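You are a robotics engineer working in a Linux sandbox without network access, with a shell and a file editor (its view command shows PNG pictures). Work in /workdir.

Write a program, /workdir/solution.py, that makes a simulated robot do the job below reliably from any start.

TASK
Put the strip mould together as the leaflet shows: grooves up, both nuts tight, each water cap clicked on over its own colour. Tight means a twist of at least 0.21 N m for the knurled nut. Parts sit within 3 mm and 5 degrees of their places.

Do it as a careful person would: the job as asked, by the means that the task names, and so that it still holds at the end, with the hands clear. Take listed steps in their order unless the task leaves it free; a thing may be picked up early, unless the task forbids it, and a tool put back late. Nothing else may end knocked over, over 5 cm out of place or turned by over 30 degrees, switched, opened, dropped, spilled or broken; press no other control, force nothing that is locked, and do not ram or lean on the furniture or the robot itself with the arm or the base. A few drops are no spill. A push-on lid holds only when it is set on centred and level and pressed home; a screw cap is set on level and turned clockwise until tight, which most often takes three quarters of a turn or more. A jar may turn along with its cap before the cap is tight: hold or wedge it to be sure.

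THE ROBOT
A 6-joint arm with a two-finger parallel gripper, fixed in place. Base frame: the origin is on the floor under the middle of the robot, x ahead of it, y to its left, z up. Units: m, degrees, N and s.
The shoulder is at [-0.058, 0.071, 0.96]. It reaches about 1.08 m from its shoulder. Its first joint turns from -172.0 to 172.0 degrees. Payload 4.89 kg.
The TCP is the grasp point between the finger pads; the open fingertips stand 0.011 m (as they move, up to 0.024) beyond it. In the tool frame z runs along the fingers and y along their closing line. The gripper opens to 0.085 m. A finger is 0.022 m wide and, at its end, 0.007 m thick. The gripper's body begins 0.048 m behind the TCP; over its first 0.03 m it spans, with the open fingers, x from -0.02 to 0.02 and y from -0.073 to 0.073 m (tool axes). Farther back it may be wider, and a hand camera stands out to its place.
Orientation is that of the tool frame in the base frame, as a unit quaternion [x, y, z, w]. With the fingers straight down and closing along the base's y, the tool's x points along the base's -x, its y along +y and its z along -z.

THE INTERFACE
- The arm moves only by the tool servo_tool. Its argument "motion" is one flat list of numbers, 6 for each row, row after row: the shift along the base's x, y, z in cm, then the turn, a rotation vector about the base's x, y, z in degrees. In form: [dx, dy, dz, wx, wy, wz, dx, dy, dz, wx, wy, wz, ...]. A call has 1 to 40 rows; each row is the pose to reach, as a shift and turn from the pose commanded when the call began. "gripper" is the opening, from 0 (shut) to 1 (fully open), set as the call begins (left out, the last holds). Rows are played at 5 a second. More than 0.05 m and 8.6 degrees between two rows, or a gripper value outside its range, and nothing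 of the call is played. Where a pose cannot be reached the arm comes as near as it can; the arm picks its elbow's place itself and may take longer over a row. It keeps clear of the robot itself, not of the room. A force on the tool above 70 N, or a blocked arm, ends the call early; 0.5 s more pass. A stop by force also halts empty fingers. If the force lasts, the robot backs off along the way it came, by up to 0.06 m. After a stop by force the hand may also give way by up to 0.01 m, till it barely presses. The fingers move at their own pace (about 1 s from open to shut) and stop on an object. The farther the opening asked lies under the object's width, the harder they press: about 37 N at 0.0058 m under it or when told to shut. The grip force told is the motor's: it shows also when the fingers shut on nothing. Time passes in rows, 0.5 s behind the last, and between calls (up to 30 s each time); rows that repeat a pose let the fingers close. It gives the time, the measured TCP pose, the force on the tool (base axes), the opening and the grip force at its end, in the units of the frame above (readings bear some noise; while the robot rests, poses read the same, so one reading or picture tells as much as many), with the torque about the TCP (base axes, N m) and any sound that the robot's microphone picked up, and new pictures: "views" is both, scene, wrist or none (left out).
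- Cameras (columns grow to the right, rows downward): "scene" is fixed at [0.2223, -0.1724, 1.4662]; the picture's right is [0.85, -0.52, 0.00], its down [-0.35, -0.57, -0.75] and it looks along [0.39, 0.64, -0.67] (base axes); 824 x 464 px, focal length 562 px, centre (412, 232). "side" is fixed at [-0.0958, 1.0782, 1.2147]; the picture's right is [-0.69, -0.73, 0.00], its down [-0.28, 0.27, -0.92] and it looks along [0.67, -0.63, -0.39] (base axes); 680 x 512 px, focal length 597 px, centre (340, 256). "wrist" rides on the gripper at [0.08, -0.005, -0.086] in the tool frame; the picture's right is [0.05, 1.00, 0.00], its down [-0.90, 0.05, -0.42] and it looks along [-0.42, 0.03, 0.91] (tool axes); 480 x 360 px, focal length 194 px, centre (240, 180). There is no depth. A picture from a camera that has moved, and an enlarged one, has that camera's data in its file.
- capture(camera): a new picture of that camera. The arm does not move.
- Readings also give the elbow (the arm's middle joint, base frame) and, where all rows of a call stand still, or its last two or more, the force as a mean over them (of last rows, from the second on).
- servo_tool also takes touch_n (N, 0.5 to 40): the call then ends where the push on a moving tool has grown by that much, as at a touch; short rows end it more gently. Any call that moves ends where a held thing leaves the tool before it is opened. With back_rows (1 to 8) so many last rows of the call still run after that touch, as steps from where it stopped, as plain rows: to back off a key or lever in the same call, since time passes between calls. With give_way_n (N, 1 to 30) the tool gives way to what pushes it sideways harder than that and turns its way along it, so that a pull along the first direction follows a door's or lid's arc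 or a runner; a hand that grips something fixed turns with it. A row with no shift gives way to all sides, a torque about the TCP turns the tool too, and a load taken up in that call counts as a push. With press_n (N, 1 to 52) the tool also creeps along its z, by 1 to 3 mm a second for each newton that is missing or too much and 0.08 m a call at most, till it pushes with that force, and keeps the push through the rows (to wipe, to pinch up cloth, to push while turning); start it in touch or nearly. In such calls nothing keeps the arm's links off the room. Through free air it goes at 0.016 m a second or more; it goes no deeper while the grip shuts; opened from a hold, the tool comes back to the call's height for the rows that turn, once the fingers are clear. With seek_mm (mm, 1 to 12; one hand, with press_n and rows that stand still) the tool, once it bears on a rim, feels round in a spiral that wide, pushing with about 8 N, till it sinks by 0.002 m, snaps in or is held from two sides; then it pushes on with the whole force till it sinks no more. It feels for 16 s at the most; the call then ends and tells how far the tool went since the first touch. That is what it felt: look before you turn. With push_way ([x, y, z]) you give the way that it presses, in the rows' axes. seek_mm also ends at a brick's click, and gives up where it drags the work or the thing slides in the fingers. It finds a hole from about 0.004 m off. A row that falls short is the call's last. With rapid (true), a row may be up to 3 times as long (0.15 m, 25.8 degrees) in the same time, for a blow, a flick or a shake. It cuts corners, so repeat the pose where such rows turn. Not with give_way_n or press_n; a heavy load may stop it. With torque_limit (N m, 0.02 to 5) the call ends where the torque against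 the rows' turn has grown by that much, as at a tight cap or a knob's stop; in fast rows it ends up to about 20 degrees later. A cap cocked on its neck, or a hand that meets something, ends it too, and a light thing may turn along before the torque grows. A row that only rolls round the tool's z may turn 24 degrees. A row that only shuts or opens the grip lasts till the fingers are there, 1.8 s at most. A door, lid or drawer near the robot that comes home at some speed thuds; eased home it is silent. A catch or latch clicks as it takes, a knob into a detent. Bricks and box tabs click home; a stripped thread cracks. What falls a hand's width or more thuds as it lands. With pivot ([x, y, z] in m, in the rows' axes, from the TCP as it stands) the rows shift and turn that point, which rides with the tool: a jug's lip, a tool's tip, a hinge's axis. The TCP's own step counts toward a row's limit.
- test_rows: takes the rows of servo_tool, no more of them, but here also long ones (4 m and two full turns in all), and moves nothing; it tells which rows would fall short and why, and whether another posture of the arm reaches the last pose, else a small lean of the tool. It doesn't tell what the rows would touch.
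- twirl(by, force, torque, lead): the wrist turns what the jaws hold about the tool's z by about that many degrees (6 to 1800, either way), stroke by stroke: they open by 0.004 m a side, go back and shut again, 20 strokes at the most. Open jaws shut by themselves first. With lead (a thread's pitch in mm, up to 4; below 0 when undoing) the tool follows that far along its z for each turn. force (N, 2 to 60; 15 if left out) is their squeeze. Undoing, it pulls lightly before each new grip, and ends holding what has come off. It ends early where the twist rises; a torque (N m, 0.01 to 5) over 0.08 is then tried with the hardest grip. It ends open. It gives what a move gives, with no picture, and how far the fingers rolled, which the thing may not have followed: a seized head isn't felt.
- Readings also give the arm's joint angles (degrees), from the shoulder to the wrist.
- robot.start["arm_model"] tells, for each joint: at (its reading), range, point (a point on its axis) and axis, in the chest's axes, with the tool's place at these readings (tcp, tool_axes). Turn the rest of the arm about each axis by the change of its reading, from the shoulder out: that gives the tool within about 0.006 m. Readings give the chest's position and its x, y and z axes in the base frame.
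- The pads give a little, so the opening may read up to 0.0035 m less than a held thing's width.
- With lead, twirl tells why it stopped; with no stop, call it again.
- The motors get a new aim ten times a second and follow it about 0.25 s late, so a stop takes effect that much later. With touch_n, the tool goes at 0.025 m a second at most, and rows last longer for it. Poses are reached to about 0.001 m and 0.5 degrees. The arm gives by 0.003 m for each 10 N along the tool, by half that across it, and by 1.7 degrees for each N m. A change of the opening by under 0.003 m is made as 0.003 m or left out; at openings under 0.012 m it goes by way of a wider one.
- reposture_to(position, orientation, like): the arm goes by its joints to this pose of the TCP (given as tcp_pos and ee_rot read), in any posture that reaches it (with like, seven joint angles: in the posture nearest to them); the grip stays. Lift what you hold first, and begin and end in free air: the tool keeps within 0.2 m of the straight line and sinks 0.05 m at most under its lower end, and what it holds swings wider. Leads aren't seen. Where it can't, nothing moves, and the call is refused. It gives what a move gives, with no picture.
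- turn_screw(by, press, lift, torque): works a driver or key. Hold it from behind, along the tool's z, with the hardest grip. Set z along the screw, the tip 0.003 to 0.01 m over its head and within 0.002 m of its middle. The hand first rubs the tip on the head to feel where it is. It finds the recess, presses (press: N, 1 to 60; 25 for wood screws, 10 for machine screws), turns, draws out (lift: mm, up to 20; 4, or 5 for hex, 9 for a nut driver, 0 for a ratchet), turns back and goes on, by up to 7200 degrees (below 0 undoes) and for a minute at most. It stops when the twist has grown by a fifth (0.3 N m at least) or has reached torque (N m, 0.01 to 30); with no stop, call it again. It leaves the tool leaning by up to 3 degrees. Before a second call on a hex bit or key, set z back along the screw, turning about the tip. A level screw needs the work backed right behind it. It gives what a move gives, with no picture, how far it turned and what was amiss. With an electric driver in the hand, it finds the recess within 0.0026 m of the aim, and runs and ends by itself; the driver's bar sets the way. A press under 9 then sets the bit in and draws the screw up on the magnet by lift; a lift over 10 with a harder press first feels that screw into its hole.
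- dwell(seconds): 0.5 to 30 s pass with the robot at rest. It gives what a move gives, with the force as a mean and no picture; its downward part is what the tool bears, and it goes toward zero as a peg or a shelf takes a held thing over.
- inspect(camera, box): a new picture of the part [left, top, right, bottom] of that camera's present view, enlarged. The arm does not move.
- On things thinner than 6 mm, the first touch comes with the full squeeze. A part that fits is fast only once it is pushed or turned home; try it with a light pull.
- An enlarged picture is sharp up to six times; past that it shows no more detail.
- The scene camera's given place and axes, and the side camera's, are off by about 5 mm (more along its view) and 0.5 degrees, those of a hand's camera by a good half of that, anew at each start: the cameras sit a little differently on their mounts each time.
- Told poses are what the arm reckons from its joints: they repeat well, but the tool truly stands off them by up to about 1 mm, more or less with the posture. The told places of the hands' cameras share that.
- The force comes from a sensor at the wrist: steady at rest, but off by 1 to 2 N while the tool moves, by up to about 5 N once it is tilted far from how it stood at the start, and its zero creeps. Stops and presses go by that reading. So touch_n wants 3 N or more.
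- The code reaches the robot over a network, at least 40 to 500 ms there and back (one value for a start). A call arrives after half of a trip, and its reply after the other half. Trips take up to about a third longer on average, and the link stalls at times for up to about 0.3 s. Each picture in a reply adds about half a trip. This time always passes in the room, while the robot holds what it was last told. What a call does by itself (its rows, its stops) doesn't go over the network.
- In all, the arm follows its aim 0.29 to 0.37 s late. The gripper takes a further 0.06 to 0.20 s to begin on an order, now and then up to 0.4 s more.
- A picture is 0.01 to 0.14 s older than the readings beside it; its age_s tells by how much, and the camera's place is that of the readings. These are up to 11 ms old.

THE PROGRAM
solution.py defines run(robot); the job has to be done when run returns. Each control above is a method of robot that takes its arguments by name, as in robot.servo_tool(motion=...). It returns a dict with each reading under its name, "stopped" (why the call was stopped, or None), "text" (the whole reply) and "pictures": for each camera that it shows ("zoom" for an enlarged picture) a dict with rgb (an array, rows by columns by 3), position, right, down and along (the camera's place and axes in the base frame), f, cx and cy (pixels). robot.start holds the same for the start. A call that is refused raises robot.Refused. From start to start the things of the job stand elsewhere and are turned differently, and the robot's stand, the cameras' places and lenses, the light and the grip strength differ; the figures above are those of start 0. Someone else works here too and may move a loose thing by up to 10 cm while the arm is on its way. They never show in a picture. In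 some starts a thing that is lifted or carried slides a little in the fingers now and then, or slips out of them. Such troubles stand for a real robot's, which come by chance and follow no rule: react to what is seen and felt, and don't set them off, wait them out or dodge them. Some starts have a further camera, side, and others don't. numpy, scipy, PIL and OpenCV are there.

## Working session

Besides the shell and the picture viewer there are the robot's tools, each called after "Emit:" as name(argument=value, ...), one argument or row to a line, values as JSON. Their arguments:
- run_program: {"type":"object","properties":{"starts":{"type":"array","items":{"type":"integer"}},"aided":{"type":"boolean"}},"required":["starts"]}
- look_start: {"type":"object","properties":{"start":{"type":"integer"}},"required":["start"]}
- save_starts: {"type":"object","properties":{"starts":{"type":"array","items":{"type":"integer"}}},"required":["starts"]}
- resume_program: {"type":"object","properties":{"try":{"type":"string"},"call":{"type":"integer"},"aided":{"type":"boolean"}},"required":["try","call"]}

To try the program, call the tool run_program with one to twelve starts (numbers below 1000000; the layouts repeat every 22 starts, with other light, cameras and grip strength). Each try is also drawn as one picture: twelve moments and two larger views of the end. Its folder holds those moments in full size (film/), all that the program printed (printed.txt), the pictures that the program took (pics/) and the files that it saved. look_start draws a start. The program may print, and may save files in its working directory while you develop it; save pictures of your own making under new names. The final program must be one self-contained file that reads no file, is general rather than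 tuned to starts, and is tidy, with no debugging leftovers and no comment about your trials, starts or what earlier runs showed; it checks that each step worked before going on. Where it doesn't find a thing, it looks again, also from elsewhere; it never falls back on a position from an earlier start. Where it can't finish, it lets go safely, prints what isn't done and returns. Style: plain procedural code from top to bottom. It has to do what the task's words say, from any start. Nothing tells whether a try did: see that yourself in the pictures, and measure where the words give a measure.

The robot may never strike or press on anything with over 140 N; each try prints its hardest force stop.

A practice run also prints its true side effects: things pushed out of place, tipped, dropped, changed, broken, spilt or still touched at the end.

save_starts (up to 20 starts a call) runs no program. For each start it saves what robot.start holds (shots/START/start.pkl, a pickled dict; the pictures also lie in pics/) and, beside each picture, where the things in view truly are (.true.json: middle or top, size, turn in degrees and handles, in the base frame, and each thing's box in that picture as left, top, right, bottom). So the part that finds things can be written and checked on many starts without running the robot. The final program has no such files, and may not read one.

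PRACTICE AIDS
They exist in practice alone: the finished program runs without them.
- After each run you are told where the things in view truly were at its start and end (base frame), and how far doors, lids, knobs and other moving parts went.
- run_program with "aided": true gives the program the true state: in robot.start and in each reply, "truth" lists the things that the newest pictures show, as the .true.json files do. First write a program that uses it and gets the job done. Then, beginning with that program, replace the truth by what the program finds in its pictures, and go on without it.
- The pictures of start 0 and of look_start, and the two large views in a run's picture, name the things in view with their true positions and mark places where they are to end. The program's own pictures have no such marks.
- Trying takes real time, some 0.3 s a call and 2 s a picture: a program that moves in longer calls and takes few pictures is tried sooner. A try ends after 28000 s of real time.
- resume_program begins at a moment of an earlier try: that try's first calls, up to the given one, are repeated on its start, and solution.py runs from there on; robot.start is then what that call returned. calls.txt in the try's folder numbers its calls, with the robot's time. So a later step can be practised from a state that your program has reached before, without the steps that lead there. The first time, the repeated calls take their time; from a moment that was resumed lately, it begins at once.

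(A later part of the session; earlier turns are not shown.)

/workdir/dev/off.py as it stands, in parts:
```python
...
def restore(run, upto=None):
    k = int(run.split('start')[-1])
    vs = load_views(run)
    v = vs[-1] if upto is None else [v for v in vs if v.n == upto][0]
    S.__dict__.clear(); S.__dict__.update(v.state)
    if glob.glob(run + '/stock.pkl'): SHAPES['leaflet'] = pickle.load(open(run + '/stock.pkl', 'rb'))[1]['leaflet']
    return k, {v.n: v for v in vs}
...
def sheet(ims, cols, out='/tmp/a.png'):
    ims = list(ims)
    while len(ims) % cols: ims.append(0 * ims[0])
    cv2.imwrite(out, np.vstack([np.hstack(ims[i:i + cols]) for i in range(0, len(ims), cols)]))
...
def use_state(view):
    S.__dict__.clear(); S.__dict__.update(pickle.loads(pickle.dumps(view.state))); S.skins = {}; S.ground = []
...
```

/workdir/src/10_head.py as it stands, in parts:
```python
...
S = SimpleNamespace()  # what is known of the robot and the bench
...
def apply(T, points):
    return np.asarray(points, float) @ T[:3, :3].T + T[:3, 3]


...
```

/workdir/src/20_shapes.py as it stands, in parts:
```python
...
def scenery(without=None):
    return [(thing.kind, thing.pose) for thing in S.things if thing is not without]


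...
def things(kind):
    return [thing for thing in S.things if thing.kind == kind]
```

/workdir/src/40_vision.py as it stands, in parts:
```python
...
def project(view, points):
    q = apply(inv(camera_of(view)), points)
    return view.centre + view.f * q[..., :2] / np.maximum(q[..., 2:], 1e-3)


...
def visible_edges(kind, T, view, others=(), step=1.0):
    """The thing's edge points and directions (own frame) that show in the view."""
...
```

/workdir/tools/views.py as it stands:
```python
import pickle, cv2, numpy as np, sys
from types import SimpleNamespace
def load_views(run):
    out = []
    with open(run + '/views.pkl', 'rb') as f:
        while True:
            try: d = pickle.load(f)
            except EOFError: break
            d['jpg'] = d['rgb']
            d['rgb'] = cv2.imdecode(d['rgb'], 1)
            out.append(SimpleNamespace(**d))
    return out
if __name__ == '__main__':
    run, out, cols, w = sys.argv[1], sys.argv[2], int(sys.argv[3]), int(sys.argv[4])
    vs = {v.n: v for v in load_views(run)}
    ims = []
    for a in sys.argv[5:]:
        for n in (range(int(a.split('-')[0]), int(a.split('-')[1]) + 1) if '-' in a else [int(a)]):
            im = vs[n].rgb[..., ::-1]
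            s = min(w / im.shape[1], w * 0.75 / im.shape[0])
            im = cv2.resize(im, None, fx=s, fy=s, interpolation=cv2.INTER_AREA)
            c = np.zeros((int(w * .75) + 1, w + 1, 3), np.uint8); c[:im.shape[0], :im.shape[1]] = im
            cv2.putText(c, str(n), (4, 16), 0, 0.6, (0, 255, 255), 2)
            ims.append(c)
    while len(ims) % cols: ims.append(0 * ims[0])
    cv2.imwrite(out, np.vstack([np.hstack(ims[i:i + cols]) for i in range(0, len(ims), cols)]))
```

```bash
cd /workdir && cat src/60_survey.py
```

```text
# ---------------------------------------------------------------- finding the parts

CELL = 2.0  # of the bench map
COLOUR = {"top plate": "light", "rack": "wood", "cavity insert": "copper",
          "red cap": "red", "blue cap": "blue", "guide bush": "brass", "runner block": "brass",
          "locating ring": "plain", "knurled nut": "plain", "end stop": "plain",
          "sprue bush": "plain", "guide pillar": "plain"}
KIT = {"top plate": 1, "cavity insert": 2, "rack": 1, "red cap": 2, "blue cap": 2, "guide bush": 2,
       "runner block": 1, "locating ring": 1, "knurled nut": 2, "sprue bush": 1, "end stop": 2,
       "guide pillar": 2}


def cells(shape=(400, 610)):
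    """Offsets from the middle of a map with so many cells, at the height where it cuts things."""
    y, x = (np.indices(shape) - (np.array(shape)[:, None, None] - 1) / 2) * CELL
    return np.dstack([x, y, 0 * x + 7])


def bench_maps(views):
    """For each colour, and for bare bench: in what share of the views each cell shows it."""
    grid = apply(S.bench, cells())
    sums, total = {}, 1e-9
    for view in views:
        pixels = project(view, grid)
        covered = hidden(view, grid[::4, ::4].reshape(-1, 3)).reshape(grid[::4, ::4, 0].shape)
        covered = cv2.resize(cv2.dilate(covered.astype(np.uint8), None), grid.shape[1::-1]) > 0
        seen = in_picture(view, pixels) & ~covered
        weight = seen / norm(grid - camera_of(view)[:3, 3], axis=2) ** 2 * 1e5
        rgb = sample(cv2.GaussianBlur(view.rgb, (0, 0), 0.8), pixels).astype(np.float32)
        middle_of_bench = seen & (norm((cells()[..., :2] - (0, -80)) / (2, 1), axis=2) < 220)
        if middle_of_bench.sum() < 500:
            continue
        plain = np.median(rgb[middle_of_bench], axis=0) + 8
        tone = np.log((rgb + 8) / plain)
        for tolerance in (0.3, 0.16, 0.12):
            bare = (abs(tone.mean(2)) < tolerance) & (np.ptp(tone, axis=2) < 0.1) & seen
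            spread = cv2.blur(np.dstack([tone * bare[..., None], bare]), (41, 41))
            tone -= spread[..., :3] / (spread[..., 3:] + 0.02)
        masks = colour_masks(rgb, np.sqrt(plain / plain.mean()))
        masks = {name: mask & ~bare for name, mask in masks.items()}
        masks.update(bare=bare, light=masks["plain"] & (tone.mean(2) > -0.1))
        for name, mask in masks.items():
            sums[name] = sums.get(name, 0) + weight * mask
        total = total + weight
    return {name: (value / total).astype(np.float32) for name, value in sums.items()}


def footprint(kind, T, shape, margin=0.0):
    """The cells of a map of that shape which the thing covers; T is from the map's middle."""
    outline = apply(T, edges(kind, 3)[0])[:, :2] / CELL + (np.array(shape[::-1]) - 1) / 2
    mask = np.zeros(shape, np.uint8)
    cv2.fillConvexPoly(mask, cv2.convexHull((outline * 16).astype(np.int32)), 1, shift=4)
    return ndimage.distance_transform_edt(mask == 0) * CELL <= margin


def prospects(kind, rest, maps):
    """Where the map, outside the known things, looks most like the thing in this resting position."""
    card = apply(inv(things("leaflet")[0].pose) @ S.bench, cells())
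    allowed = (abs(card[..., 0]) > extent("leaflet")[0] / 2 - 10) | (card[..., 1] < 0)
    for other, T in scenery():
        allowed &= ~footprint(other, inv(S.bench) @ T, allowed.shape, 3)
    colour_map = maps[COLOUR[kind]] * allowed
    size = norm(np.ptp(apply(rest, corners(kind)), axis=0)[:2])
    shape = (int(size / CELL / 2) * 2 + 15,) * 2
    yaws = [0] if is_round(kind, rest) else np.arange(-90, 90, np.clip(600 / size, 3, 15))
    matches = []
    for yaw in yaws:
        inner, near, outer = (footprint(kind, pose(yaw=yaw) @ rest, shape, margin) for margin in (1, 5, 11))
        rim = outer & ~near
        matches.append(cv2.filter2D(colour_map ** 1.5, -1, inner / inner.sum() - rim / rim.sum()))
    apart = np.zeros_like(allowed)
    for level in (0.3, 0.5, 0.7, 0.9):
        _, patches, boxes, _ = cv2.connectedComponentsWithStats((colour_map > level).astype(np.uint8))
        apart |= ((boxes[:, 2:4].max(1) < size + 100) & (boxes[:, 4] > 0.2 * inner.sum()))[patches]
    best = np.max(matches, axis=0) * allowed * ndimage.binary_dilation(apart, iterations=8)
    best_yaw, found = np.argmax(matches, axis=0), []
    while len(found) < 60 and best.max() > 0.15:
        i, j = np.unravel_index(best.argmax(), best.shape)
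        T = pose(*cells()[i, j, :2], yaw=yaws[best_yaw[i, j]]) @ rest
        found.append((best[i, j], S.bench @ T))
        best[footprint(kind, T, best.shape, 8)] = 0
    return found


def nearest_views(views, point, count):
    seeing = [view for view in views if in_picture(view, project(view, point), 10)
              and not hidden(view, point[None])[0]]
    return sorted(seeing, key=lambda view: norm(camera_of(view)[:3, 3] - point))[:count]


def turned(kind, T, swing_of_ends, count):
    """Guesses at a pose, turned a little either way."""
    most = 0 if is_round(kind, T) else min(60, np.degrees(2 * swing_of_ends / extent(kind).max()))
    pivot = pose(*apply(T, middle(kind)))
    return [pivot @ pose(yaw=turn) @ inv(pivot) @ T for turn in np.unique(np.linspace(-most, most, count))]


def admit(kind, rated, views):
    """Take the best rated poses, in plain sight and clear of known things, for the lacking parts."""
    for _, T in sorted(rated, key=lambda entry: -entry[0]):
        centre = apply(T, middle(kind))
        apart = all(norm(centre - apply(U, middle(other))) > 12 and outside(other, apply(inv(U), centre)) > 3
                    for other, U in scenery())
        if lacking(kind) and apart and len(nearest_views(views, centre, 2)) == 2:
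            add_thing(kind, T)


def find_upright(kind, views, maps):
    """Find the lacking things of a kind that stand on the bench."""
    rough, rated = [], []
    for match, T in prospects(kind, resting(kind, pose()), maps):
        near = nearest_views(views, apply(T, middle(kind)), 4)
        T, score = search(kind, turned(kind, T, 18, 11), near[:3], 13.5, 1.5)
        rough.append((score + 0.1 * match, match, T, near))
    for _, match, T, near in sorted(rough, key=lambda entry: -entry[0])[:lacking(kind) + 6]:
        T = search(kind, turned(kind, T, 3, 7), near, 2, 1)[0]
        T, score = fit(kind, T, near, [3, 3, 0, 0, 0, 0 if is_round(kind) else 5], scenery(), 1)
        dev(kind, match, score, (inv(S.bench) @ T)[:2, 3].round())  #dev
        if score > 0.33:
            rated.append((score + 0.3 * match, T))
    admit(kind, rated, views)


def is_on_bench(points, margin):
    """Whether points lie within the ground where things stood at first, or that near to it."""
    ground = Delaunay([T[:2, 3] + step for _, T in S.first_scenery for step in product((-margin, margin), repeat=2)])
    return ground.find_simplex(points[..., :2]) >= 0


def bench_top(bare):
    """The bench's outline, made out before the leaflet only: farther back the wall can pass for bench."""
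    card = things("leaflet")[0].pose @ pose(roll=25)
    points = apply(inv(card) @ S.bench, cells())
    patches = ndimage.label(ndimage.binary_erosion(bare > 0.8, iterations=3) & (points[..., 1] < -60))[0]
    wide = (patches > 0) & (np.bincount(patches.ravel())[patches] > 1000)
    points = np.vstack([points[wide][::7], apply(inv(card) @ S.base, corners("base"))])
    return Delaunay(apply(card, np.vstack([points, points * [1, 0, 1] + [0, 200, 0]]))[:, :2])


def read_map(image, points):
    return sample(image, apply(inv(S.bench), points)[..., :2] / CELL + (np.array(image.shape[::-1]) - 1) / 2)


def find_leaflet(light):
    """The leaflet leans back from its bright lower edge, behind the mould."""
    def brightness(T, x, y):
        return read_map(light, apply(T, np.c_[x, 0 * x + y, 0 * x]))

    x = np.arange(-150, 151, 10)
    T = max((S.base @ pose(0, y, 6, yaw) for y in range(45, 220, 2) for yaw in range(-30, 31)),
            key=lambda T: (brightness(T, x, 4) + brightness(T, x, 12) - 2 * brightness(T, x, -4)).sum())
    x = np.arange(-400, 400)
    run = np.cumsum(np.max([brightness(T, x, y) for y in (3, 6)], axis=0) - brightness(T, x, -5) - 0.3)
    gain = np.where(abs(x - x[:, None] - 430) < 70, run - run[:, None], -np.inf)
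    left, right = x[list(np.unravel_index(gain.argmax(), gain.shape))]
    half = (right - left) / 2 / S.scale  # the model widens upward, where it is less certain
    SHAPES["leaflet"] = [solid((0, half + 1, 2), (1.5 * half, half + 8, 7), at=(0, 2))]
    add_thing("leaflet", T @ pose((left + right) / 2, roll=-25))


def survey():
    """Look the bench over from above; after a look in vain, from somewhat other places."""
    spread, ahead = [(1, 0), (1.25, 35), (0.8, -35)][S.in_vain % 3]
    views = []
    if things("leaflet"):
        travel(within_reach(raised(before_leaflet(S.aim), S.table + 200 - S.aim[2, 3])))
    slide(within_reach(raised(S.aim, S.table + 280 - S.aim[2, 3])), width=85)
    for x, y in ((330, 30), (330, -170), (110, -170), (-110, -170), (-330, -170), (-330, 30), (0, -30)):
        T = within_reach(S.bench @ hand_down([40 + x * spread, y + ahead, 280], 90))
        play(swing(S.aim, T) + [T])
        views.append(mosaic("wrist", 3, (0, 0), S.lens.rgb.shape[1::-1]))
    return views


def move_base(T):
    """Take T as the mould's pose; what is fitted to it goes along."""
    for thing in S.things:
        if thing.fitted:
            thing.pose = T @ inv(S.base) @ thing.pose
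    S.base = T


def follow_base(views):
    """Make sure where the mould stands."""
    views = nearest_views(views, S.base[:3, 3], 3)
    on_it = [(thing.kind, inv(S.base) @ thing.pose) for thing in S.things[1:] if thing.fitted]
    for most, reach, step in ((1, 4, 1), (40, 130, 5)):
        guesses = [S.base @ pose(yaw=yaw) for yaw in np.linspace(-most, most, most + 3)]
        T = search("base", guesses, views, reach, step)[0]
        T = search("base", turned("base", T, 4, 7), views, 5, 1)[0]
        T, score = fit("base", T, views, [3, 3, 0, 0, 0, 2], [(kind, T @ U) for kind, U in on_it], 1)
        dev('follow base', score, change(S.base, T))  #dev
        if score > 0.35:
            return move_base(T)
    raise Trouble("the mould is not found again")


def find_pillars(views):
    """Find the lacking pillars in the rack's holes."""
    rated = []
    for rack, x in product(things("rack"), (-45, 0, 45)):
        T = rack.pose @ pose(x * S.scale, 0, 4 * S.scale)
        near, others = nearest_views(views, T[:3, 3], 4), [("rack", rack.pose)]
        T = search("guide pillar", [T], near, 3, 1, others)[0]
        T, score = fit("guide pillar", T, near, [3, 3, 0, 0, 0, 0], others, 1)
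        dev('pillar', x, score)  #dev
        if score > 0.33:
            rated.append((score, T))
    admit("guide pillar", rated, views)


def lacking(kind):
    return KIT[kind] - len(things(kind))


def lies_still(thing, views):
    near = nearest_views(views, apply(thing.pose, middle(thing.kind)), 4)
    freedom = [1, 1, 0, 0, 0, 0 if is_round(thing.kind, thing.pose) else 2]
    T, score = fit(thing.kind, thing.pose, near, freedom, scenery(thing), 1)
    dev('still', thing.kind, score, change(thing.pose, T).round(1))  #dev
    return score > 0.33 and not differing([(thing.kind, T)], scenery())


def backdrop():
    """Points on the back of the leaflet's stand and on the wall right behind it."""
    half = extent("leaflet")[0] / 2 - 5
    back = [(x, 0.87 * half - 0.22 * z, z) for x in np.linspace(-half, half, 50) for z in np.arange(0, 1.3 * half, 8)]
    wall = product(range(-700, 700, 10), [0.87 * half + 25], range(0, 500, 10))
    return apply(things("leaflet")[0].pose @ pose(roll=25), [*back, *wall])


def find_clutter(maps):
    """Points on whatever else lies about."""
    known = np.zeros(maps["bare"].shape, bool)
    for kind, T in scenery():
        known |= footprint(kind, inv(S.bench) @ T, known.shape, 45 if kind == "leaflet" else 12)
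    rest = ndimage.binary_opening((maps["bare"] < 0.15) & ~known, iterations=2)
    _, patches, boxes, _ = cv2.connectedComponentsWithStats(rest.astype(np.uint8))
    small = (boxes[:, 2:4].max(1) * CELL < 250)[patches] & ndimage.binary_erosion(rest)
    return np.vstack([apply(raised(S.bench, z), cells()[small]) for z in (-3, 5, 13)])


def take_stock(views):
    """Find the mould, the leaflet, the loose parts and the clutter."""
    follow_base(views)
    if not things("leaflet"):
        find_leaflet(bench_maps(views)["light"])
    maps = bench_maps(views)
    S.top = bench_top(maps["bare"])
    S.things = [thing for thing in S.things if thing.fitted or thing.kind == "leaflet"
                or thing is not S.handled and lies_still(thing, views)]
    if lacking("rack"):  # the pillars stand in it
        S.things = [thing for thing in S.things if thing.fitted or thing.kind != "guide pillar"]
    for kind in KIT:
        if kind == "guide pillar":
            find_pillars(views)
        is_due = any(kind == due for due, _ in open_steps()[:1])
        lost = sum(kind == other != "rack" for other, _ in S.first_scenery) - len(things(kind))
        for _ in range(lost):
            find_stray(kind, views, S.first_views, 0.6 if is_due else 0.9)
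        if lacking(kind):
            find_upright(kind, views, maps)
        if lacking(kind) and is_due and S.in_vain:
            find_stray(kind, views, [tidied(view) for view in views], 1.15)
    if not S.first_views:
        S.first_views, S.first_scenery = views, scenery()
    S.clutter = np.vstack([find_clutter(maps), backdrop()])
    dev('STOCK lacking', {kind: lacking(kind) for kind in KIT if lacking(kind)}, [(t.kind, round(t.pose[2, 2], 1)) for t in S.things[2:] if t.pose[2, 2] < 0.99 and t.kind != 'leaflet'])  #dev
```

```bash
cd /workdir && cat tools/lg.sh; ls runs | tail -20; grep -n -A14 "===== top plate" runs/038_start128/dev.log | cut -c1-220 | head -120
```

```text
#!/bin/sh
# lg.sh run : the log without moves, views and survey details
grep -v -E '^      (mv|view)|^   (top plate|cavity insert|rack|red cap|blue cap|guide bush|runner block|locating ring|knurled nut|sprue bush|end stop|guide pillar|calib|spot|adjust|travel|pillars) ' /workdir/runs/$1/dev.log | sed 's/  */ /g; s/np.float64//g' | cut -c1-${2:-170}
036_start120
036_start121
036_start122
036_start123
036_start124
037_start116
037_start118
037_start119
038_start125
038_start126
038_start127
038_start128
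038_start129
038_start130
038_start131
038_start132
038_start133
038_start134
038_start135
038_start136
456:===== top plate [0. 0.]
457-   plan 0 10.597
458-   travel height 113.149 stops 1 1
459-      mv t=558 n=19 {'gripper': 0.818} p [  20.2 -144.    69.6] err [-0.25 -0.19 -0.83 -0.08 -0.08  0.18] F [-0.1  0.7 -0.4] T [-0.1  -0.03  0.02] w 69.5 g 0
460-      view 73 (720, 480) f 376 real 895
461-   there top plate 0.571 [ 0.13 -0.11  0.    0.    0.    0.02]
462-      mv t=562 n=10 {'touch_n': 6} p [  20.6 -143.5   20.1] err [-0.    0.45 -0.33 -0.08 -0.08  0.16] F [-0.   0.4  0.1] T [-0.05 -0.03  0.03] w 69.5 g 0
463-      mv t=564 n=1 {'gripper': 0.0} p [  20.8 -144.5   20.1] err [ 0.15 -0.55 -0.33 -0.08 -0.08  0.16] F [-0.1  0.4  0.4] T [-0.22  0.03 -0.01] w 59.7 g 26
464-      view 74 (720, 480) f 376 real 901
465-   there top plate 0.576 [-0.17  0.05  0.    0.   -0.    0.01]
466-   grip 0.181 [-0.36 -0.06 -0.33  0.08 -0.08  0.15]
467-      mv t=566 n=2 {} p [  20.1 -143.4   27.1] err [-0.52  0.55 -1.31 -0.23 -0.24  0.15] F [ 0.4 -0.2 -6.9] T [-0.02  0.02  0.01] w 59.7 g 26
468-   travel height 100.896 stops 1 1
469-      mv t=569 n=12 {} p [  0.1   0.3 100.8] err [-0.22  0.32 -0.1  -0.16 -0.    0.2 ] F [-0.3  1.1 -6.3] T [-0.06 -0.02  0.01] w 59.7 g 25
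470-      view 75 (720, 960) f 376 real 908
--
533:===== top plate [0. 0.]
534-   plan 0 10.209
535-   travel height 110.0 stops 1 1
536-      mv t=704 n=7 {'gripper': 0.818} p [  20.5 -144.7   70.5] err [-0.11 -0.47  0.07 -0.08 -0.08  0.19] F [-0.2  0.3  0.6] T [-0.05 -0.02  0.02] w 70.4 g 0
537-      view 88 (1080, 480) f 565 real 1194
538-   there top plate 0.581 [ 0.27 -0.13  0.    0.   -0.   -0.01]
539-      mv t=709 n=11 {'touch_n': 6} p [  20.5 -144.6   20.5] err [-0.39 -0.24  0.07 -0.08 -0.08  0.2 ] F [0.2 0.7 0. ] T [-0.11  0.01  0.03] w 70.0 g 0
540-      mv t=711 n=1 {'gripper': 0.0} p [  20.5 -144.8   20.7] err [-0.38 -0.44  0.27 -0.08 -0.08  0.2 ] F [0.2 0.6 0.7] T [-0.2   0.08 -0.05] w 59.7 g 26
541-      view 89 (720, 480) f 376 real 1198
542-   there top plate 0.596 [ 0.22  0.27  0.   -0.    0.    0.  ]
543-   grip 0.181 [-0.56  0.28  0.27 -0.08  0.08  0.2 ]
544-      mv t=712 n=2 {} p [  21.1 -144.5   26. ] err [ 0.23 -0.18 -2.45 -0.23 -0.25  0.19] F [ 0.3  0.5 -6.7] T [-0.11  0.01  0.01] w 59.7 g 26
545-   travel height 100.895 stops 1 2
546-      mv t=721 n=34 {} p [  0.8   0.2 100.7] err [ 0.22 -0.01 -0.2   0.   -0.    0.1 ] F [-0.1  1.  -5.9] T [-0.13  0.02  0.02] w 59.7 g 26
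547-      view 90 (720, 960) f 376 real 1211
--
610:===== top plate [0. 0.]
611-   plan 6 10.556
612-   travel height 110.0 stops 1 1
613-      mv t=868 n=29 {'gripper': 0.818} p [  27.8 -143.9   71.2] err [-0.06  0.06 -0.01  0.05 -0.08 -0.04] F [0.5 0.7 0.6] T [-0.11  0.04  0.04] w 70.4 g 0
614-      view 103 (1080, 480) f 565 real 1476
615-   there top plate 0.594 [ 0.16 -0.5   0.    0.    0.    0.02]
616-      mv t=872 n=10 {'touch_n': 6} p [  23.  -144.4   21.7] err [ 0.23  0.05  0.22  0.05 -0.08 -0.06] F [0.8 0.1 0.6] T [-0.05  0.1   0.05] w 70.4 g 0
617-      mv t=874 n=1 {'gripper': 0.0} p [  22.9 -144.6   21.8] err [ 0.14 -0.16  0.32  0.05 -0.08 -0.06] F [0.4 0.2 0.9] T [-0.12  0.22  0.05] w 59.7 g 26
618-      view 104 (720, 960) f 376 real 1483
619-   there top plate 0.581 [-0.2   0.08  0.    0.   -0.   -0.04]
620-   grip 0.181 [-0.33 -0.07  0.35 -0.05 -0.08 -0.01]
621-      mv t=876 n=2 {} p [  23.5 -143.9   28.6] err [ 0.7   0.48 -0.9   0.05 -0.08 -0.06] F [ 0.8  1.8 -6.1] T [-0.28  0.07  0.04] w 59.7 g 26
622-   travel height 112.878 stops 1 1
623-      mv t=879 n=13 {} p [  22.3 -138.3  113.2] err [  19.98 -138.21    0.32    0.08    0.08   -0.42] F [ 0.5  0.2 -0.5] T [-0.07  0.04  0.03] w 26.4 g 1 stopped in row 7: the held thing left the tool; the commanded 
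624-TROUBLE the top plate has slipped out of the fingers
--
675:===== top plate [0. 0.]
676-   plan 6 10.163
677-   travel height 110.0 stops 1 1
678-      mv t=1003 n=7 {'gripper': 0.818} p [  13.6 -142.1   71.3] err [ 0.1   0.05  0.09  0.03  0.16 -0.06] F [0.6 0.  0.2] T [-0.    0.08  0.02] w 70.0 g 0
679-      view 115 (1080, 480) f 565 real 1733
680-   there top plate 0.564 [ 0.27 -0.33  0.    0.    0.    0.05]
681-      mv t=1007 n=11 {'touch_n': 6} p [  19.  -142.9   21.7] err [ 0.06 -0.36  0.22  0.03  0.16 -0.11] F [-0.1  0.8 -0.2] T [-0.12 -0.05  0.01] w 70.0 g 0
682-      mv t=1009 n=1 {'gripper': 0.0} p [  18.9 -143.    21.8] err [-0.04 -0.46  0.32  0.03  0.16 -0.11] F [0.2 0.6 0.5] T [0.06 0.03 0.04] w 59.7 g 26
683-      view 116 (720, 960) f 376 real 1740
684-   there top plate 0.579 [ 0.39  0.33  0.   -0.   -0.   -0.04]
685-   grip 0.181 [-0.45  0.33  0.36  0.02 -0.16 -0.07]
686-      mv t=1012 n=2 {} p [  19.4 -142.4   29.1] err [ 0.43  0.19 -0.4   0.11  0.23 -0.1 ] F [ 0.4  0.5 -6.4] T [-0.07  0.03 -0.01] w 59.7 g 26
687-   travel height 112.878 stops 1 2
688-      mv t=1020 n=35 {} p [  2.8  -0.2 113.1] err [ 0.39 -0.51  0.22 -0.05 -0.09  0.13] F [ 0.7  1.  -5.7] T [-0.15  0.11  0.04] w 59.7 g 25
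689-      view 117 (720, 960) f 376 real 1755
--
752:===== top plate [0. 0.]
753-   plan -6 10.643
754-   travel height 110.0 stops 1 1
755-      mv t=1165 n=29 {'gripper': 0.818} p [  13.  -142.4   71. ] err [ 0.12 -0.34 -0.21 -0.2   0.07 -0.29] F [-0.2  0.6 -0.6] T [-0.09 -0.06  0.01] w 70.4 g 0
756-      view 130 (1440, 480) f 753 real 2019
757-   there top plate 0.513 [ 0.   -0.22  0.   -0.   -0.    0.02]
758-      mv t=1169 n=10 {'touch_n': 6} p [  18.6 -142.3   21.7] err [ 0.5  -0.06  0.22  0.19 -0.16  0.11] F [-0.   0.7 -0.4] T [-0.09 -0.02  0.  ] w 70.0 g 0
759-      mv t=1171 n=1 {'gripper': 0.0} p [  18.2 -142.9   21.8] err [ 0.13 -0.58  0.32  0.11 -0.08  0.11] F [ 1.8 -0.5  0.3] T [0.01 0.1  0.  ] w 59.7 g 26
760-      view 131 (720, 480) f 376 real 2024
761-   there top plate 0.551 [-0.37  0.01  0.   -0.   -0.    0.01]
762-   grip 0.181 [-0.56  0.01  0.27 -0.12 -0.08  0.09]
763-      mv t=1174 n=2 {} p [  18.5 -142.3   29.3] err [ 0.39 -0.04 -0.2   0.02  0.    0.1 ] F [ 0.2  0.2 -6.5] T [-0.04  0.01  0.  ] w 59.7 g 25
764-   travel height 112.879 stops 1 1
765-      mv t=1177 n=13 {} p [ -1.2  -0.5 112. ] err [ 0.27 -0.5  -0.89 -0.   -0.   -0.36] F [-0.2  1.  -6.1] T [-0.02  0.01  0.01] w 59.7 g 26
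766-      view 132 (720, 480) f 376 real 2031
```

```bash
cd /workdir && cat src/40_vision.py; cat dev/off.py; cat dev/devhooks.py
```

```text
# ---------------------------------------------------------------- pictures

def as_view(picture, on_hand):
    camera = pose(*np.array(picture["position"]) * 1000)
    axes = np.c_[picture["right"], picture["down"], picture["along"]]
    camera[:3, :3] = Rotation.from_matrix(axes).as_matrix()
    return SimpleNamespace(rgb=picture["rgb"], told=camera, f=picture["f"],
                           centre=np.array([picture["cx"], picture["cy"]]) - 0.5,
                           hand=S.hand if on_hand else None, width=S.width)


def camera_of(view):
    return view.told if view.hand is None else view.told @ S.camera_error


def project(view, points):
    q = apply(inv(camera_of(view)), points)
    return view.centre + view.f * q[..., :2] / np.maximum(q[..., 2:], 1e-3)


def rays(view, pixels):
    flat = (np.asarray(pixels, float) - view.centre) / view.f
    return np.concatenate([flat, np.ones_like(flat[..., :1])], -1) @ camera_of(view)[:3, :3].T


def pixels_per_mm(view, point):
    return view.f / max(apply(inv(camera_of(view)), point)[2], 30)


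def in_picture(view, pixels, margin=3):
    return ((pixels > margin) & (pixels < np.array(view.rgb.shape[1::-1]) - 1 - margin)).all(-1)


def sample(image, pixels):
    """Interpolated values of an image at an array of pixels."""
    flat = pixels.reshape(-1, 2).astype(np.float32)
    padded = np.resize(flat, (-(-len(flat) // 1000), 1000, 2))
    values = cv2.remap(image, padded, None, cv2.INTER_LINEAR, borderMode=cv2.BORDER_REPLICATE)
    return values.reshape(-1, *image.shape[2:])[:len(flat)].reshape(*pixels.shape[:-1], *image.shape[2:])


def joined(tiles, axis):
    """Pictures set side by side, their exposures matched along the seams."""
    whole = tiles[0].astype(np.float32)
    for tile in tiles[1:]:
        gain = np.median((whole.take([-2, -1], axis).sum((axis, 2)) + 6)
                         / (tile.take([0, 1], axis).sum((axis, 2)) + 6))
        whole = np.concatenate([whole, tile * np.float32(gain)], axis)
    return whole


def mosaic(camera, zoom, low, high):
    """One enlarged picture, put together from as many tiles as cover the box low..high."""
    size = np.array(S.robot.start["pictures"][camera]["rgb"].shape[1::-1])
    tile = (size / zoom).astype(int)
    low, high = np.clip(low, 0, size), np.clip(high, 0, size)
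    count = np.clip(np.ceil((high - low) / tile), 1, int(zoom)).astype(int)
    origin = np.clip((low + high - count * tile) // 2, 0, size - count * tile).astype(int)
    tiles = [[S.robot.inspect(camera=camera, box=np.r_[origin + tile * (i, j),
                                                       origin + tile * (i + 1, j + 1)].tolist())
              ["pictures"]["zoom"] for i in range(count[0])] for j in range(count[1])]
    view = as_view(tiles[0][0], camera == "wrist")
    rows = [joined([tile["rgb"] for tile in row], 1) for row in tiles]
    view.rgb = joined(rows, 0).round().clip(0, 255).astype(np.uint8)
    dev_view(view)  #dev
    return view


def look(points, tiles=1):
    """The sharpest wrist picture of these points that takes no more than so many tiles."""
    S.lens.told = S.hand @ S.mount
    size = np.array(S.lens.rgb.shape[1::-1])
    pixels = np.clip(project(S.lens, points), 0, size)
    low, high = pixels.min(0) - 3, pixels.max(0) + 3
    for zoom in (6, 5, 4, 3, 2, 1.5, 1):
        count = np.ceil(np.minimum(high - low, size) * zoom / size)
        if count.prod() <= tiles and count.max() <= zoom:
            return mosaic("wrist", zoom, low, high)


def hidden(view, points):
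    """Which points the gripper or the leaflet hides."""
    eye = camera_of(view)[:3, 3]
    covered = np.zeros(len(points), bool)
    if view.hand is not None:
        balls = hand_balls(view.width)[:-2]
        centres = apply(view.hand, balls[:, :3]) - eye
        along = unit(points - eye) @ centres.T
        nearest = np.clip(along, 0, norm(points - eye, axis=1)[:, None])
        covered |= ((centres ** 2).sum(1) - 2 * along * nearest + nearest ** 2 < (balls[:, 3] + 1) ** 2).any(1)
    for leaflet in things("leaflet"):
        a, b = apply(inv(leaflet.pose), eye), apply(inv(leaflet.pose), points)
        crossing = a + (b - a) * a[1] / (a[1] - b[:, 1:2] + 1e-9)
        covered |= (a[1] * b[:, 1] < 0) & (outside("leaflet", crossing) < 5)
    return covered


def visible_edges(kind, T, view, others=(), step=1.0):
    """The thing's edge points and directions (own frame) that show in the view."""
    eye = camera_of(view)[:3, 3]
    points, ways = edges(kind, step, apply(inv(T), eye))
    world = apply(T, points)
    keep = in_picture(view, project(view, world)) & (outside(kind, points) < 0.1)
    keep &= ~hidden(view, world)
    for other, place in [(kind, T), *others]:
        if keep.any() and norm(place[:3, 3] - world[keep], axis=1).min() < 260:
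            sight = (world[keep, None] + unit(eye - world[keep])[:, None]
                     * np.geomspace(0.4, 90, 30)[:, None])
            keep[keep] = outside(other, apply(inv(place), sight)).min(1) > -0.08
    return points[keep], ways[keep]


def edge_normals(view, points, ways):
    pixels = project(view, points)
    tangents = unit(project(view, points + 0.1 * ways) - pixels)
    return pixels, tangents[..., ::-1] * [1, -1]


def edges_across(view, pixels, normals, reach):
    """Where the picture has edges along each normal (in pixels), and how clear they are."""
    across = np.arange(-reach - 2, reach + 3)
    grid = (pixels[:, None, None] + normals[:, None, None] * across[:, None, None]
            + (normals[:, ::-1] * [1, -1])[:, None, None] * np.arange(-2, 3)[:, None])
    profile = ndimage.gaussian_filter1d(sample(view.rgb, grid).mean(2), 0.6, axis=1)
    slope = norm(profile[:, 2:] - profile[:, :-2], axis=2)
    before, here, after = slope[:, :-2], slope[:, 1:-1], slope[:, 2:]
    peak = (here > before) & (here >= after)
    peak &= here > 0.3 * ndimage.maximum_filter1d(here, 7, axis=1)
    offset = across[2:-2] + peak * 0.5 * (before - after) / np.minimum(before - 2 * here + after, -1e-6)
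    return offset, peak * here ** 2 / (here ** 2 + 8 ** 2)


def fit(kind, T, views, freedom, others=(), blur=2.0, axes=np.eye(3)):
    """Refine a thing's pose so that its edges lie on those in the views.

    freedom: how far it may shift along and turn about the given axes (0 holds it).
    Returns the pose and the share of its edges that are borne out.
    """
    freedom = np.array(freedom, float)
    free = np.flatnonzero(freedom)
    pivot = pose(*apply(T, middle(kind)))
    pivot[:3, :3] = axes
    local = inv(pivot) @ T
    step = np.clip(extent(kind).max() / 150, 0.7, 2.0)
    x, score, seen = np.zeros(6), 0.0, []
    blurs = [b for b in (4, 2, 1, 0.5, 0.25) if b <= blur] + [0.15]
    for round_, spread in enumerate(blurs):
        T = pivot @ twist(x) @ local
        if round_ in (0, len(blurs) - 2):
            seen = [(view, *visible_edges(kind, T, view, others, step)) for view in views]
            seen = [entry for entry in seen if len(entry[1]) >= 12]
        if not seen:
            return T, 0.0
        terms = []
        for view, points, ways in seen:
            world = apply(T, points)
            sigma = max(0.7, spread * pixels_per_mm(view, world.mean(0)))
            pixels, normals = edge_normals(view, world, ways @ T[:3, :3].T)
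            moves = [project(view, apply(pivot @ twist(x + 0.01 * np.eye(6)[i]) @ local, points))
                     for i in free]
            slopes = ((np.array(moves) - pixels) * normals).sum(2).T / 0.01
            terms.append((*edges_across(view, pixels, normals, int(2.5 * sigma) + 3), slopes, sigma))
        dx = np.zeros(len(free))
        for _ in range(8):
            A = np.diag(1 / freedom[free] ** 2)
            b = -A @ (x[free] + dx)
            support = []
            for offset, clearness, slopes, sigma in terms:
                miss = offset - (slopes @ dx)[:, None]
                pull = clearness * np.exp(-0.5 * (miss / sigma) ** 2)
                total = pull.sum(1)
                weight = total / (total + 0.3) / sigma ** 2
                A += slopes.T @ (slopes * weight[:, None])
                b += slopes.T @ (weight * (pull * miss).sum(1) / (total + 1e-9))
                support.append(pull.max(1))
            dx += np.linalg.solve(A, b)
        x[free] += dx
        score = np.concatenate(support).mean()
    return pivot @ twist(x) @ local, score


def edge_field(view, low, high, shrink):
    """Edge directions (as doubled angles, length up to 1) in a box of the picture."""
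    crop = view.rgb[low[1]:high[1], low[0]:high[0]].astype(np.float32)
    crop = 100 * np.log(cv2.GaussianBlur(crop, (0, 0), max(0.8, 0.25 * shrink)) + 20)
    gx, gy = cv2.Sobel(crop, -1, 1, 0) / 4, cv2.Sobel(crop, -1, 0, 1) / 4
    xx, xy, yy = (gx * gx).sum(2), (gx * gy).sum(2), (gy * gy).sum(2)
    field = np.dstack([xx - yy, 2 * xy]) / (xx + yy + 6 ** 2)[..., None]
    return cv2.GaussianBlur(field, (0, 0), max(0.5, 0.5 * shrink))


def matches(kind, guesses, views, reach, step, others=(), ways=np.eye(3)[:2]):
    """Each guess, shifted along the ways by up to reach to where it matches best, with its score."""
    ticks = np.arange(-round(reach / step), round(reach / step) + 1) * step
    shifts = np.array(list(product(ticks, repeat=len(ways)))) @ ways
    extremes = np.array(list(product(ticks[[0, -1]], repeat=len(ways)))) @ ways
    spacing = np.clip(extent(kind).max() / 40, 2, 8)
    sums, counts = np.zeros((len(guesses), len(shifts))), np.full((len(guesses), 1), 10.0)
    for view in views:
        around = project(view, np.vstack([apply(T, corners(kind)) for T in guesses])[:, None] + extremes)
        size = view.rgb.shape[1::-1]
        low = np.clip(around.min((0, 1)) - 8, 0, size).astype(int)
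        high = np.clip(around.max((0, 1)) + 8, 0, size).astype(int)
        if (high - low).min() < 8:
            continue
        field = edge_field(view, low, high, step * pixels_per_mm(view, guesses[0][:3, 3]))
        field[[0, -1]] = field[:, [0, -1]] = 0
        for i, T in enumerate(guesses):
            points, along = visible_edges(kind, T, view, others, spacing)
            if len(points):
                world = apply(T, points)
                nx, ny = edge_normals(view, world, along @ T[:3, :3].T)[1].T
                found = sample(field, project(view, world + shifts[:, None]) - low)
                sums[i] += (found * np.c_[nx * nx - ny * ny, 2 * nx * ny]).sum((1, 2))
                counts[i] += len(points)
    return [(pose(*shifts[scores.argmax()]) @ T, scores.max()) for T, scores in zip(guesses, sums / counts)]


def search(*details):
    """The best of the matches."""
    return max(matches(*details), key=lambda match: match[1])


def hues(rgb, grey):
    """Log ratios of red to green and of green to blue; grey is the picture's neutral tint."""
    r, g, b = np.moveaxis(np.log((rgb + 8.0) / grey), -1, 0)
    return r - g, g - b


def colour_masks(rgb, grey):
    """Which pixels have which of the kit's colours."""
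    warm, yellow = hues(rgb, grey)
    return {"red": (warm > 0.4) & (yellow < 0.45 * warm),
            "blue": (warm + yellow < -0.45) & (yellow < -0.2),
            "copper": (warm > 0.28) & (yellow > 0.45 * warm) & (yellow < 2.2 * warm),
            "brass": (yellow > 0.35) & (yellow > 1.7 * warm),
            "wood": (warm > 0.1) & (yellow > 0.2),
            "plain": (abs(warm) < 0.28) & (abs(yellow) < 0.35)}


def tint(view):
    grey = np.median(view.rgb[:view.rgb.shape[0] * 2 // 3:4, ::4].reshape(-1, 3), axis=0) + 8.0
    return np.sqrt(grey / grey.mean())


"""offline harness: exec(open('dev/off.py').read())"""
import os; os.environ["OMP_NUM_THREADS"] = os.environ["OPENBLAS_NUM_THREADS"] = "1"
import glob, sys, pickle, json
sys.path.insert(0, '/workdir/tools')
from views import load_views
import util
for _f in sorted(glob.glob('/workdir/src/[1-9]*.py')):
    exec(compile(open(_f).read(), _f, 'exec'))
exec(open('/workdir/dev/devhooks.py').read())
def devlog(*a): print(*a)
def restore(run, upto=None):
    k = int(run.split('start')[-1])
    vs = load_views(run)
    v = vs[-1] if upto is None else [v for v in vs if v.n == upto][0]
    S.__dict__.clear(); S.__dict__.update(v.state)
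    if glob.glob(run + '/stock.pkl'): SHAPES['leaflet'] = pickle.load(open(run + '/stock.pkl', 'rb'))[1]['leaflet']
    return k, {v.n: v for v in vs}
def true_things(k):
    out = []
    for t in util.truth(k % 22):
        out.append((t['name'], np.array(t['centre']) * 1000, t))
    return out
def overlay(view, things, scale=1.0, crop=None):
    im = view.rgb[..., ::-1].copy()
    im = cv2.resize(im, None, fx=scale, fy=scale, interpolation=cv2.INTER_CUBIC)
    for kind, T in things:
        p, w = visible_edges(kind, T, view, [], 1.5)
        for u in (project(view, apply(T, p)) + 0.5) * scale - 0.5:
            cv2.circle(im, tuple((u * 16).round().astype(int)), 6, (0, 255, 0), -1, cv2.LINE_AA, 4)
    return im
def crop_overlay(view, kind, T, size=600, extra=(), margin=12, draw=True):
    px = project(view, apply(T, corners(kind)))
    c = (px.min(0) + px.max(0)) / 2; h = np.ptp(px, axis=0).max() / 2 + margin
    s = size / (2 * h)
    M = np.array([[s, 0, -(c[0] - h) * s], [0, s, -(c[1] - h) * s]])
    im = cv2.warpAffine(view.rgb[..., ::-1].copy(), M, (size, size), flags=cv2.INTER_CUBIC)
    if draw:
      for kk, TT in [(kind, T), *extra]:
        p, w = visible_edges(kk, TT, view, [o for o in [(kind, T), *extra] if o[1] is not TT], max(0.7, 7 / (s * pixels_per_mm(view, T[:3, 3]))))
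        for u in project(view, apply(TT, p)) * s + M[:, 2]:
            if abs(u).max() < 2000: cv2.circle(im, tuple((u * 16).round().astype(int)), 8, (0, 255, 0), -1, cv2.LINE_AA, 4)
    cv2.putText(im, str(getattr(view, 'n', '')), (3, 14), 0, 0.5, (0, 255, 255))
    return im
def sheet(ims, cols, out='/tmp/a.png'):
    ims = list(ims)
    while len(ims) % cols: ims.append(0 * ims[0])
    cv2.imwrite(out, np.vstack([np.hstack(ims[i:i + cols]) for i in range(0, len(ims), cols)]))
def surveys_of(vs):
    ns = [n for n in sorted(vs) if vs[n].rgb.shape[:2] == (1080, 1440)]
    return [[vs[n] for n in ns[i:i + 7]] for i in range(0, len(ns) - 6, 7)]
def use_state(view):
    S.__dict__.clear(); S.__dict__.update(pickle.loads(pickle.dumps(view.state))); S.skins = {}; S.ground = []
def events(run_):
    out = []; n = 0
    for l in open(run_ + '/dev.log'):
        w = l.split()
        if w and w[0] == 'view': n = int(w[1])
        if w and w[0] in ('there', 'load', 'seated'): out.append((w[0], ' '.join(w[1:3]), n))
        if w and w[0] == 'base' and n > 5: out.append(('base', 'base', n))
    return out
def subject(view, kind):
    use_state(view)
    th = S.held or min(things(kind), key=lambda t: norm(t.pose[:3, 3] - apply(S.hand, [0, 0, 50])))
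    return th, (S.hand @ S.grip if S.held else th.pose)
import os, pickle, time, traceback, sys
np.set_printoptions(suppress=True, precision=2, linewidth=200)
DEV = SimpleNamespace(n=0, t0=time.time(), moves=True, save=True, log=None)
def devlog(*a):
    if DEV.log is None: DEV.log = open('dev.log', 'a')
    print(*a, file=DEV.log, flush=True)
def dev(*a):
    devlog('  ', *[round(float(x), 3) if isinstance(x, (float, np.floating)) else x for x in a])
STD = ('clock', 'tcp_pos', 'ee_rot', 'wrist_force', 'torque', 'width', 'grip_force', 'joint angles', 'elbow', 'chest position', 'chest axes', 'mean force', "joints allow a turn about the tool's z of")
def dev_move(batch, options):
    r = S.reply
    extra = [l[:220] for l in r['text'].split('\n') if l.split(':')[0] not in STD]
    B = inv(S.base) if hasattr(S, 'base') else np.eye(4)
    devlog('      mv t=%.0f n=%d' % (r['clock'], len(batch)), {k: (round(v, 3) if isinstance(v, float) else v) for k, v in options.items()}, 'p', (B @ S.hand)[:3, 3].round(1), 'err', change(B @ batch[-1], B @ S.hand).round(2), 'F', (B[:3, :3] @ S.force).round(1), 'T', (B[:3, :3] @ r['torque']).round(2), 'w %.1f g %.0f' % (S.width, r['grip_force']), *extra)
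def dev_view(view):
    DEV.n += 1
    view.n = DEV.n
    if DEV.save:
        d = dict(vars(view)); d['rgb'] = cv2.imencode('.jpg', view.rgb, [cv2.IMWRITE_JPEG_QUALITY, 97, cv2.IMWRITE_JPEG_SAMPLING_FACTOR, cv2.IMWRITE_JPEG_SAMPLING_FACTOR_444])[1]
        d['state'] = dev_state()
        with open('views.pkl', 'ab') as f: pickle.dump(d, f)
    devlog('      view', DEV.n, view.rgb.shape[:2], 'f', round(view.f), 'real %.0f' % (time.time() - DEV.t0))
def dev_state():
    return {k: v for k, v in vars(S).items() if k not in ('robot', 'lens', 'reply', 'views', 'clutter', 'bare', 'tree', 'first_views', 'skins')}

def dev_save(name):
    with open(name, 'wb') as f: pickle.dump(({k: v for k, v in vars(S).items() if k not in ('robot', 'reply', 'first_views')}, SHAPES), f)
def dev_load(robot, name):
    d, sh = pickle.load(open(name, 'rb'))
    S.__dict__.update(d); SHAPES.update(sh); S.robot = robot; note(robot.start)
def dev_stocked():
    if not os.path.exists("stock.pkl"): dev_save('stock.pkl')
    S.steps = [s for s in S.steps if not (DEV.skip_nuts and s[0] == 'knurled nut')]
DEV.skip_nuts = False
```

```bash
cd /workdir && tools/lg.sh 038_start128 | grep -A8 "===== top plate" | head -70; cat > /tmp/v1.py <<'EOF'
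exec(open('/workdir/dev/off.py').read())
k, vs = restore('/workdir/runs/038_start128')
ims=[]
for n in (76, 91):
    v = vs[n]; use_state(v)
    im = v.rgb[..., ::-1].copy()
    S.held.pose = S.hand @ S.grip
    p, w = visible_edges('base', S.base, v, scenery(S.things[0]), 2)
    for u in project(v, apply(S.base, p)):
        cv2.circle(im, tuple((u * 16).round().astype(int)), 12, (0, 255, 0), -1, cv2.LINE_AA, 4)
    ims.append(cv2.resize(im, (960, 720)))
    print(n, v.rgb.shape, v.f, len(p))
sheet(ims, 2)
EOF
python3 /tmp/v1.py
```

```text
===== top plate [0. 0.]
 plan 0 10.597
 there top plate 0.571 [ 0.13 -0.11 0. 0. 0. 0.02]
 there top plate 0.576 [-0.17 0.05 0. 0. -0. 0.01]
 grip 0.181 [-0.36 -0.06 -0.33 0.08 -0.08 0.15]
 load top plate 0.573 [ 0.17 -0.19 0.06 1.3 -0.02 0.08] 0.6 [ 0.04 -0.12 0.33 0.91 0.02 0.05]
 base 0.209 [ 0. 0.61 -0.02 0. 0. 0.09]
TROUBLE the mould is not where it was
 load top plate 0.576 [-0.02 -0.17 -0.01 0.71 -0.03 0.05] 0.572 [-0.01 -0.19 -0.04 0.85 -0.05 0.06]
--
===== top plate [0. 0.]
 plan 0 10.209
 there top plate 0.581 [ 0.27 -0.13 0. 0. -0. -0.01]
 there top plate 0.596 [ 0.22 0.27 0. -0. 0. 0. ]
 grip 0.181 [-0.56 0.28 0.27 -0.08 0.08 0.2 ]
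 load top plate 0.594 [ 0.27 -0.74 0.04 0.67 0.18 0. ] 0.605 [ 0.2 -0.71 0.22 0.58 0.28 -0.01]
 base 0.226 [ 0.15 0.08 -0.01 0. 0. -0.01]
TROUBLE the mould is not where it was
 load top plate 0.535 [0.03 0.03 0. 0.62 0.08 0.02] 0.532 [0.01 0.01 0.04 0.77 0.11 0.01]
--
===== top plate [0. 0.]
 plan 6 10.556
 there top plate 0.594 [ 0.16 -0.5 0. 0. 0. 0.02]
 there top plate 0.581 [-0.2 0.08 0. 0. -0. -0.04]
 grip 0.181 [-0.33 -0.07 0.35 -0.05 -0.08 -0.01]
TROUBLE the top plate has slipped out of the fingers
 follow base 0.683 [0.07 0.07 0. 0. 0. 0. ]
 still rack 0.506 [ 0. -0.1 0. 0. 0. 0. ]
 still red cap 0.754 [-0. -0.1 0. 0. 0. 0. ]
--
===== top plate [0. 0.]
 plan 6 10.163
 there top plate 0.564 [ 0.27 -0.33 0. 0. 0. 0.05]
 there top plate 0.579 [ 0.39 0.33 0. -0. -0. -0.04]
 grip 0.181 [-0.45 0.33 0.36 0.02 -0.16 -0.07]
 load top plate 0.58 [ 0.28 -0.69 0.02 0.94 0.15 0.04] 0.579 [ 0.21 -0.65 0.16 0.81 0.25 0.04]
 base 0.122 [ 0.49 0.52 -0. 0. 0. 0.04]
TROUBLE the mould is not where it was
 load top plate 0.556 [-0.24 -0.44 -0.02 0.64 -0.05 -0.12] 0.564 [-0.04 -0.44 -0.33 0.66 0.04 -0.06]
--
===== top plate [0. 0.]
 plan -6 10.643
 there top plate 0.513 [ 0. -0.22 0. -0. -0. 0.02]
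 there top plate 0.551 [-0.37 0.01 0. -0. -0. 0.01]
 grip 0.181 [-0.56 0.01 0.27 -0.12 -0.08 0.09]
 load top plate 0.607 [-0.53 -0.24 -0.04 0.6 -0.02 0.09] 0.63 [-0.42 -0.29 -0.24 0.99 -0.05 0.16]
 base 0.277 [-0.16 -0.09 -0.02 0. 0. -0.08]
TROUBLE the mould is not where it was
 load top plate 0.552 [-0.38 -0.33 0.04 0.89 -0.03 0.14] 0.546 [-0.49 -0.31 0.26 0.63 -0.07 0.12]
76 (720, 960, 3) 752.9 575
91 (720, 960, 3) 752.9 607
```

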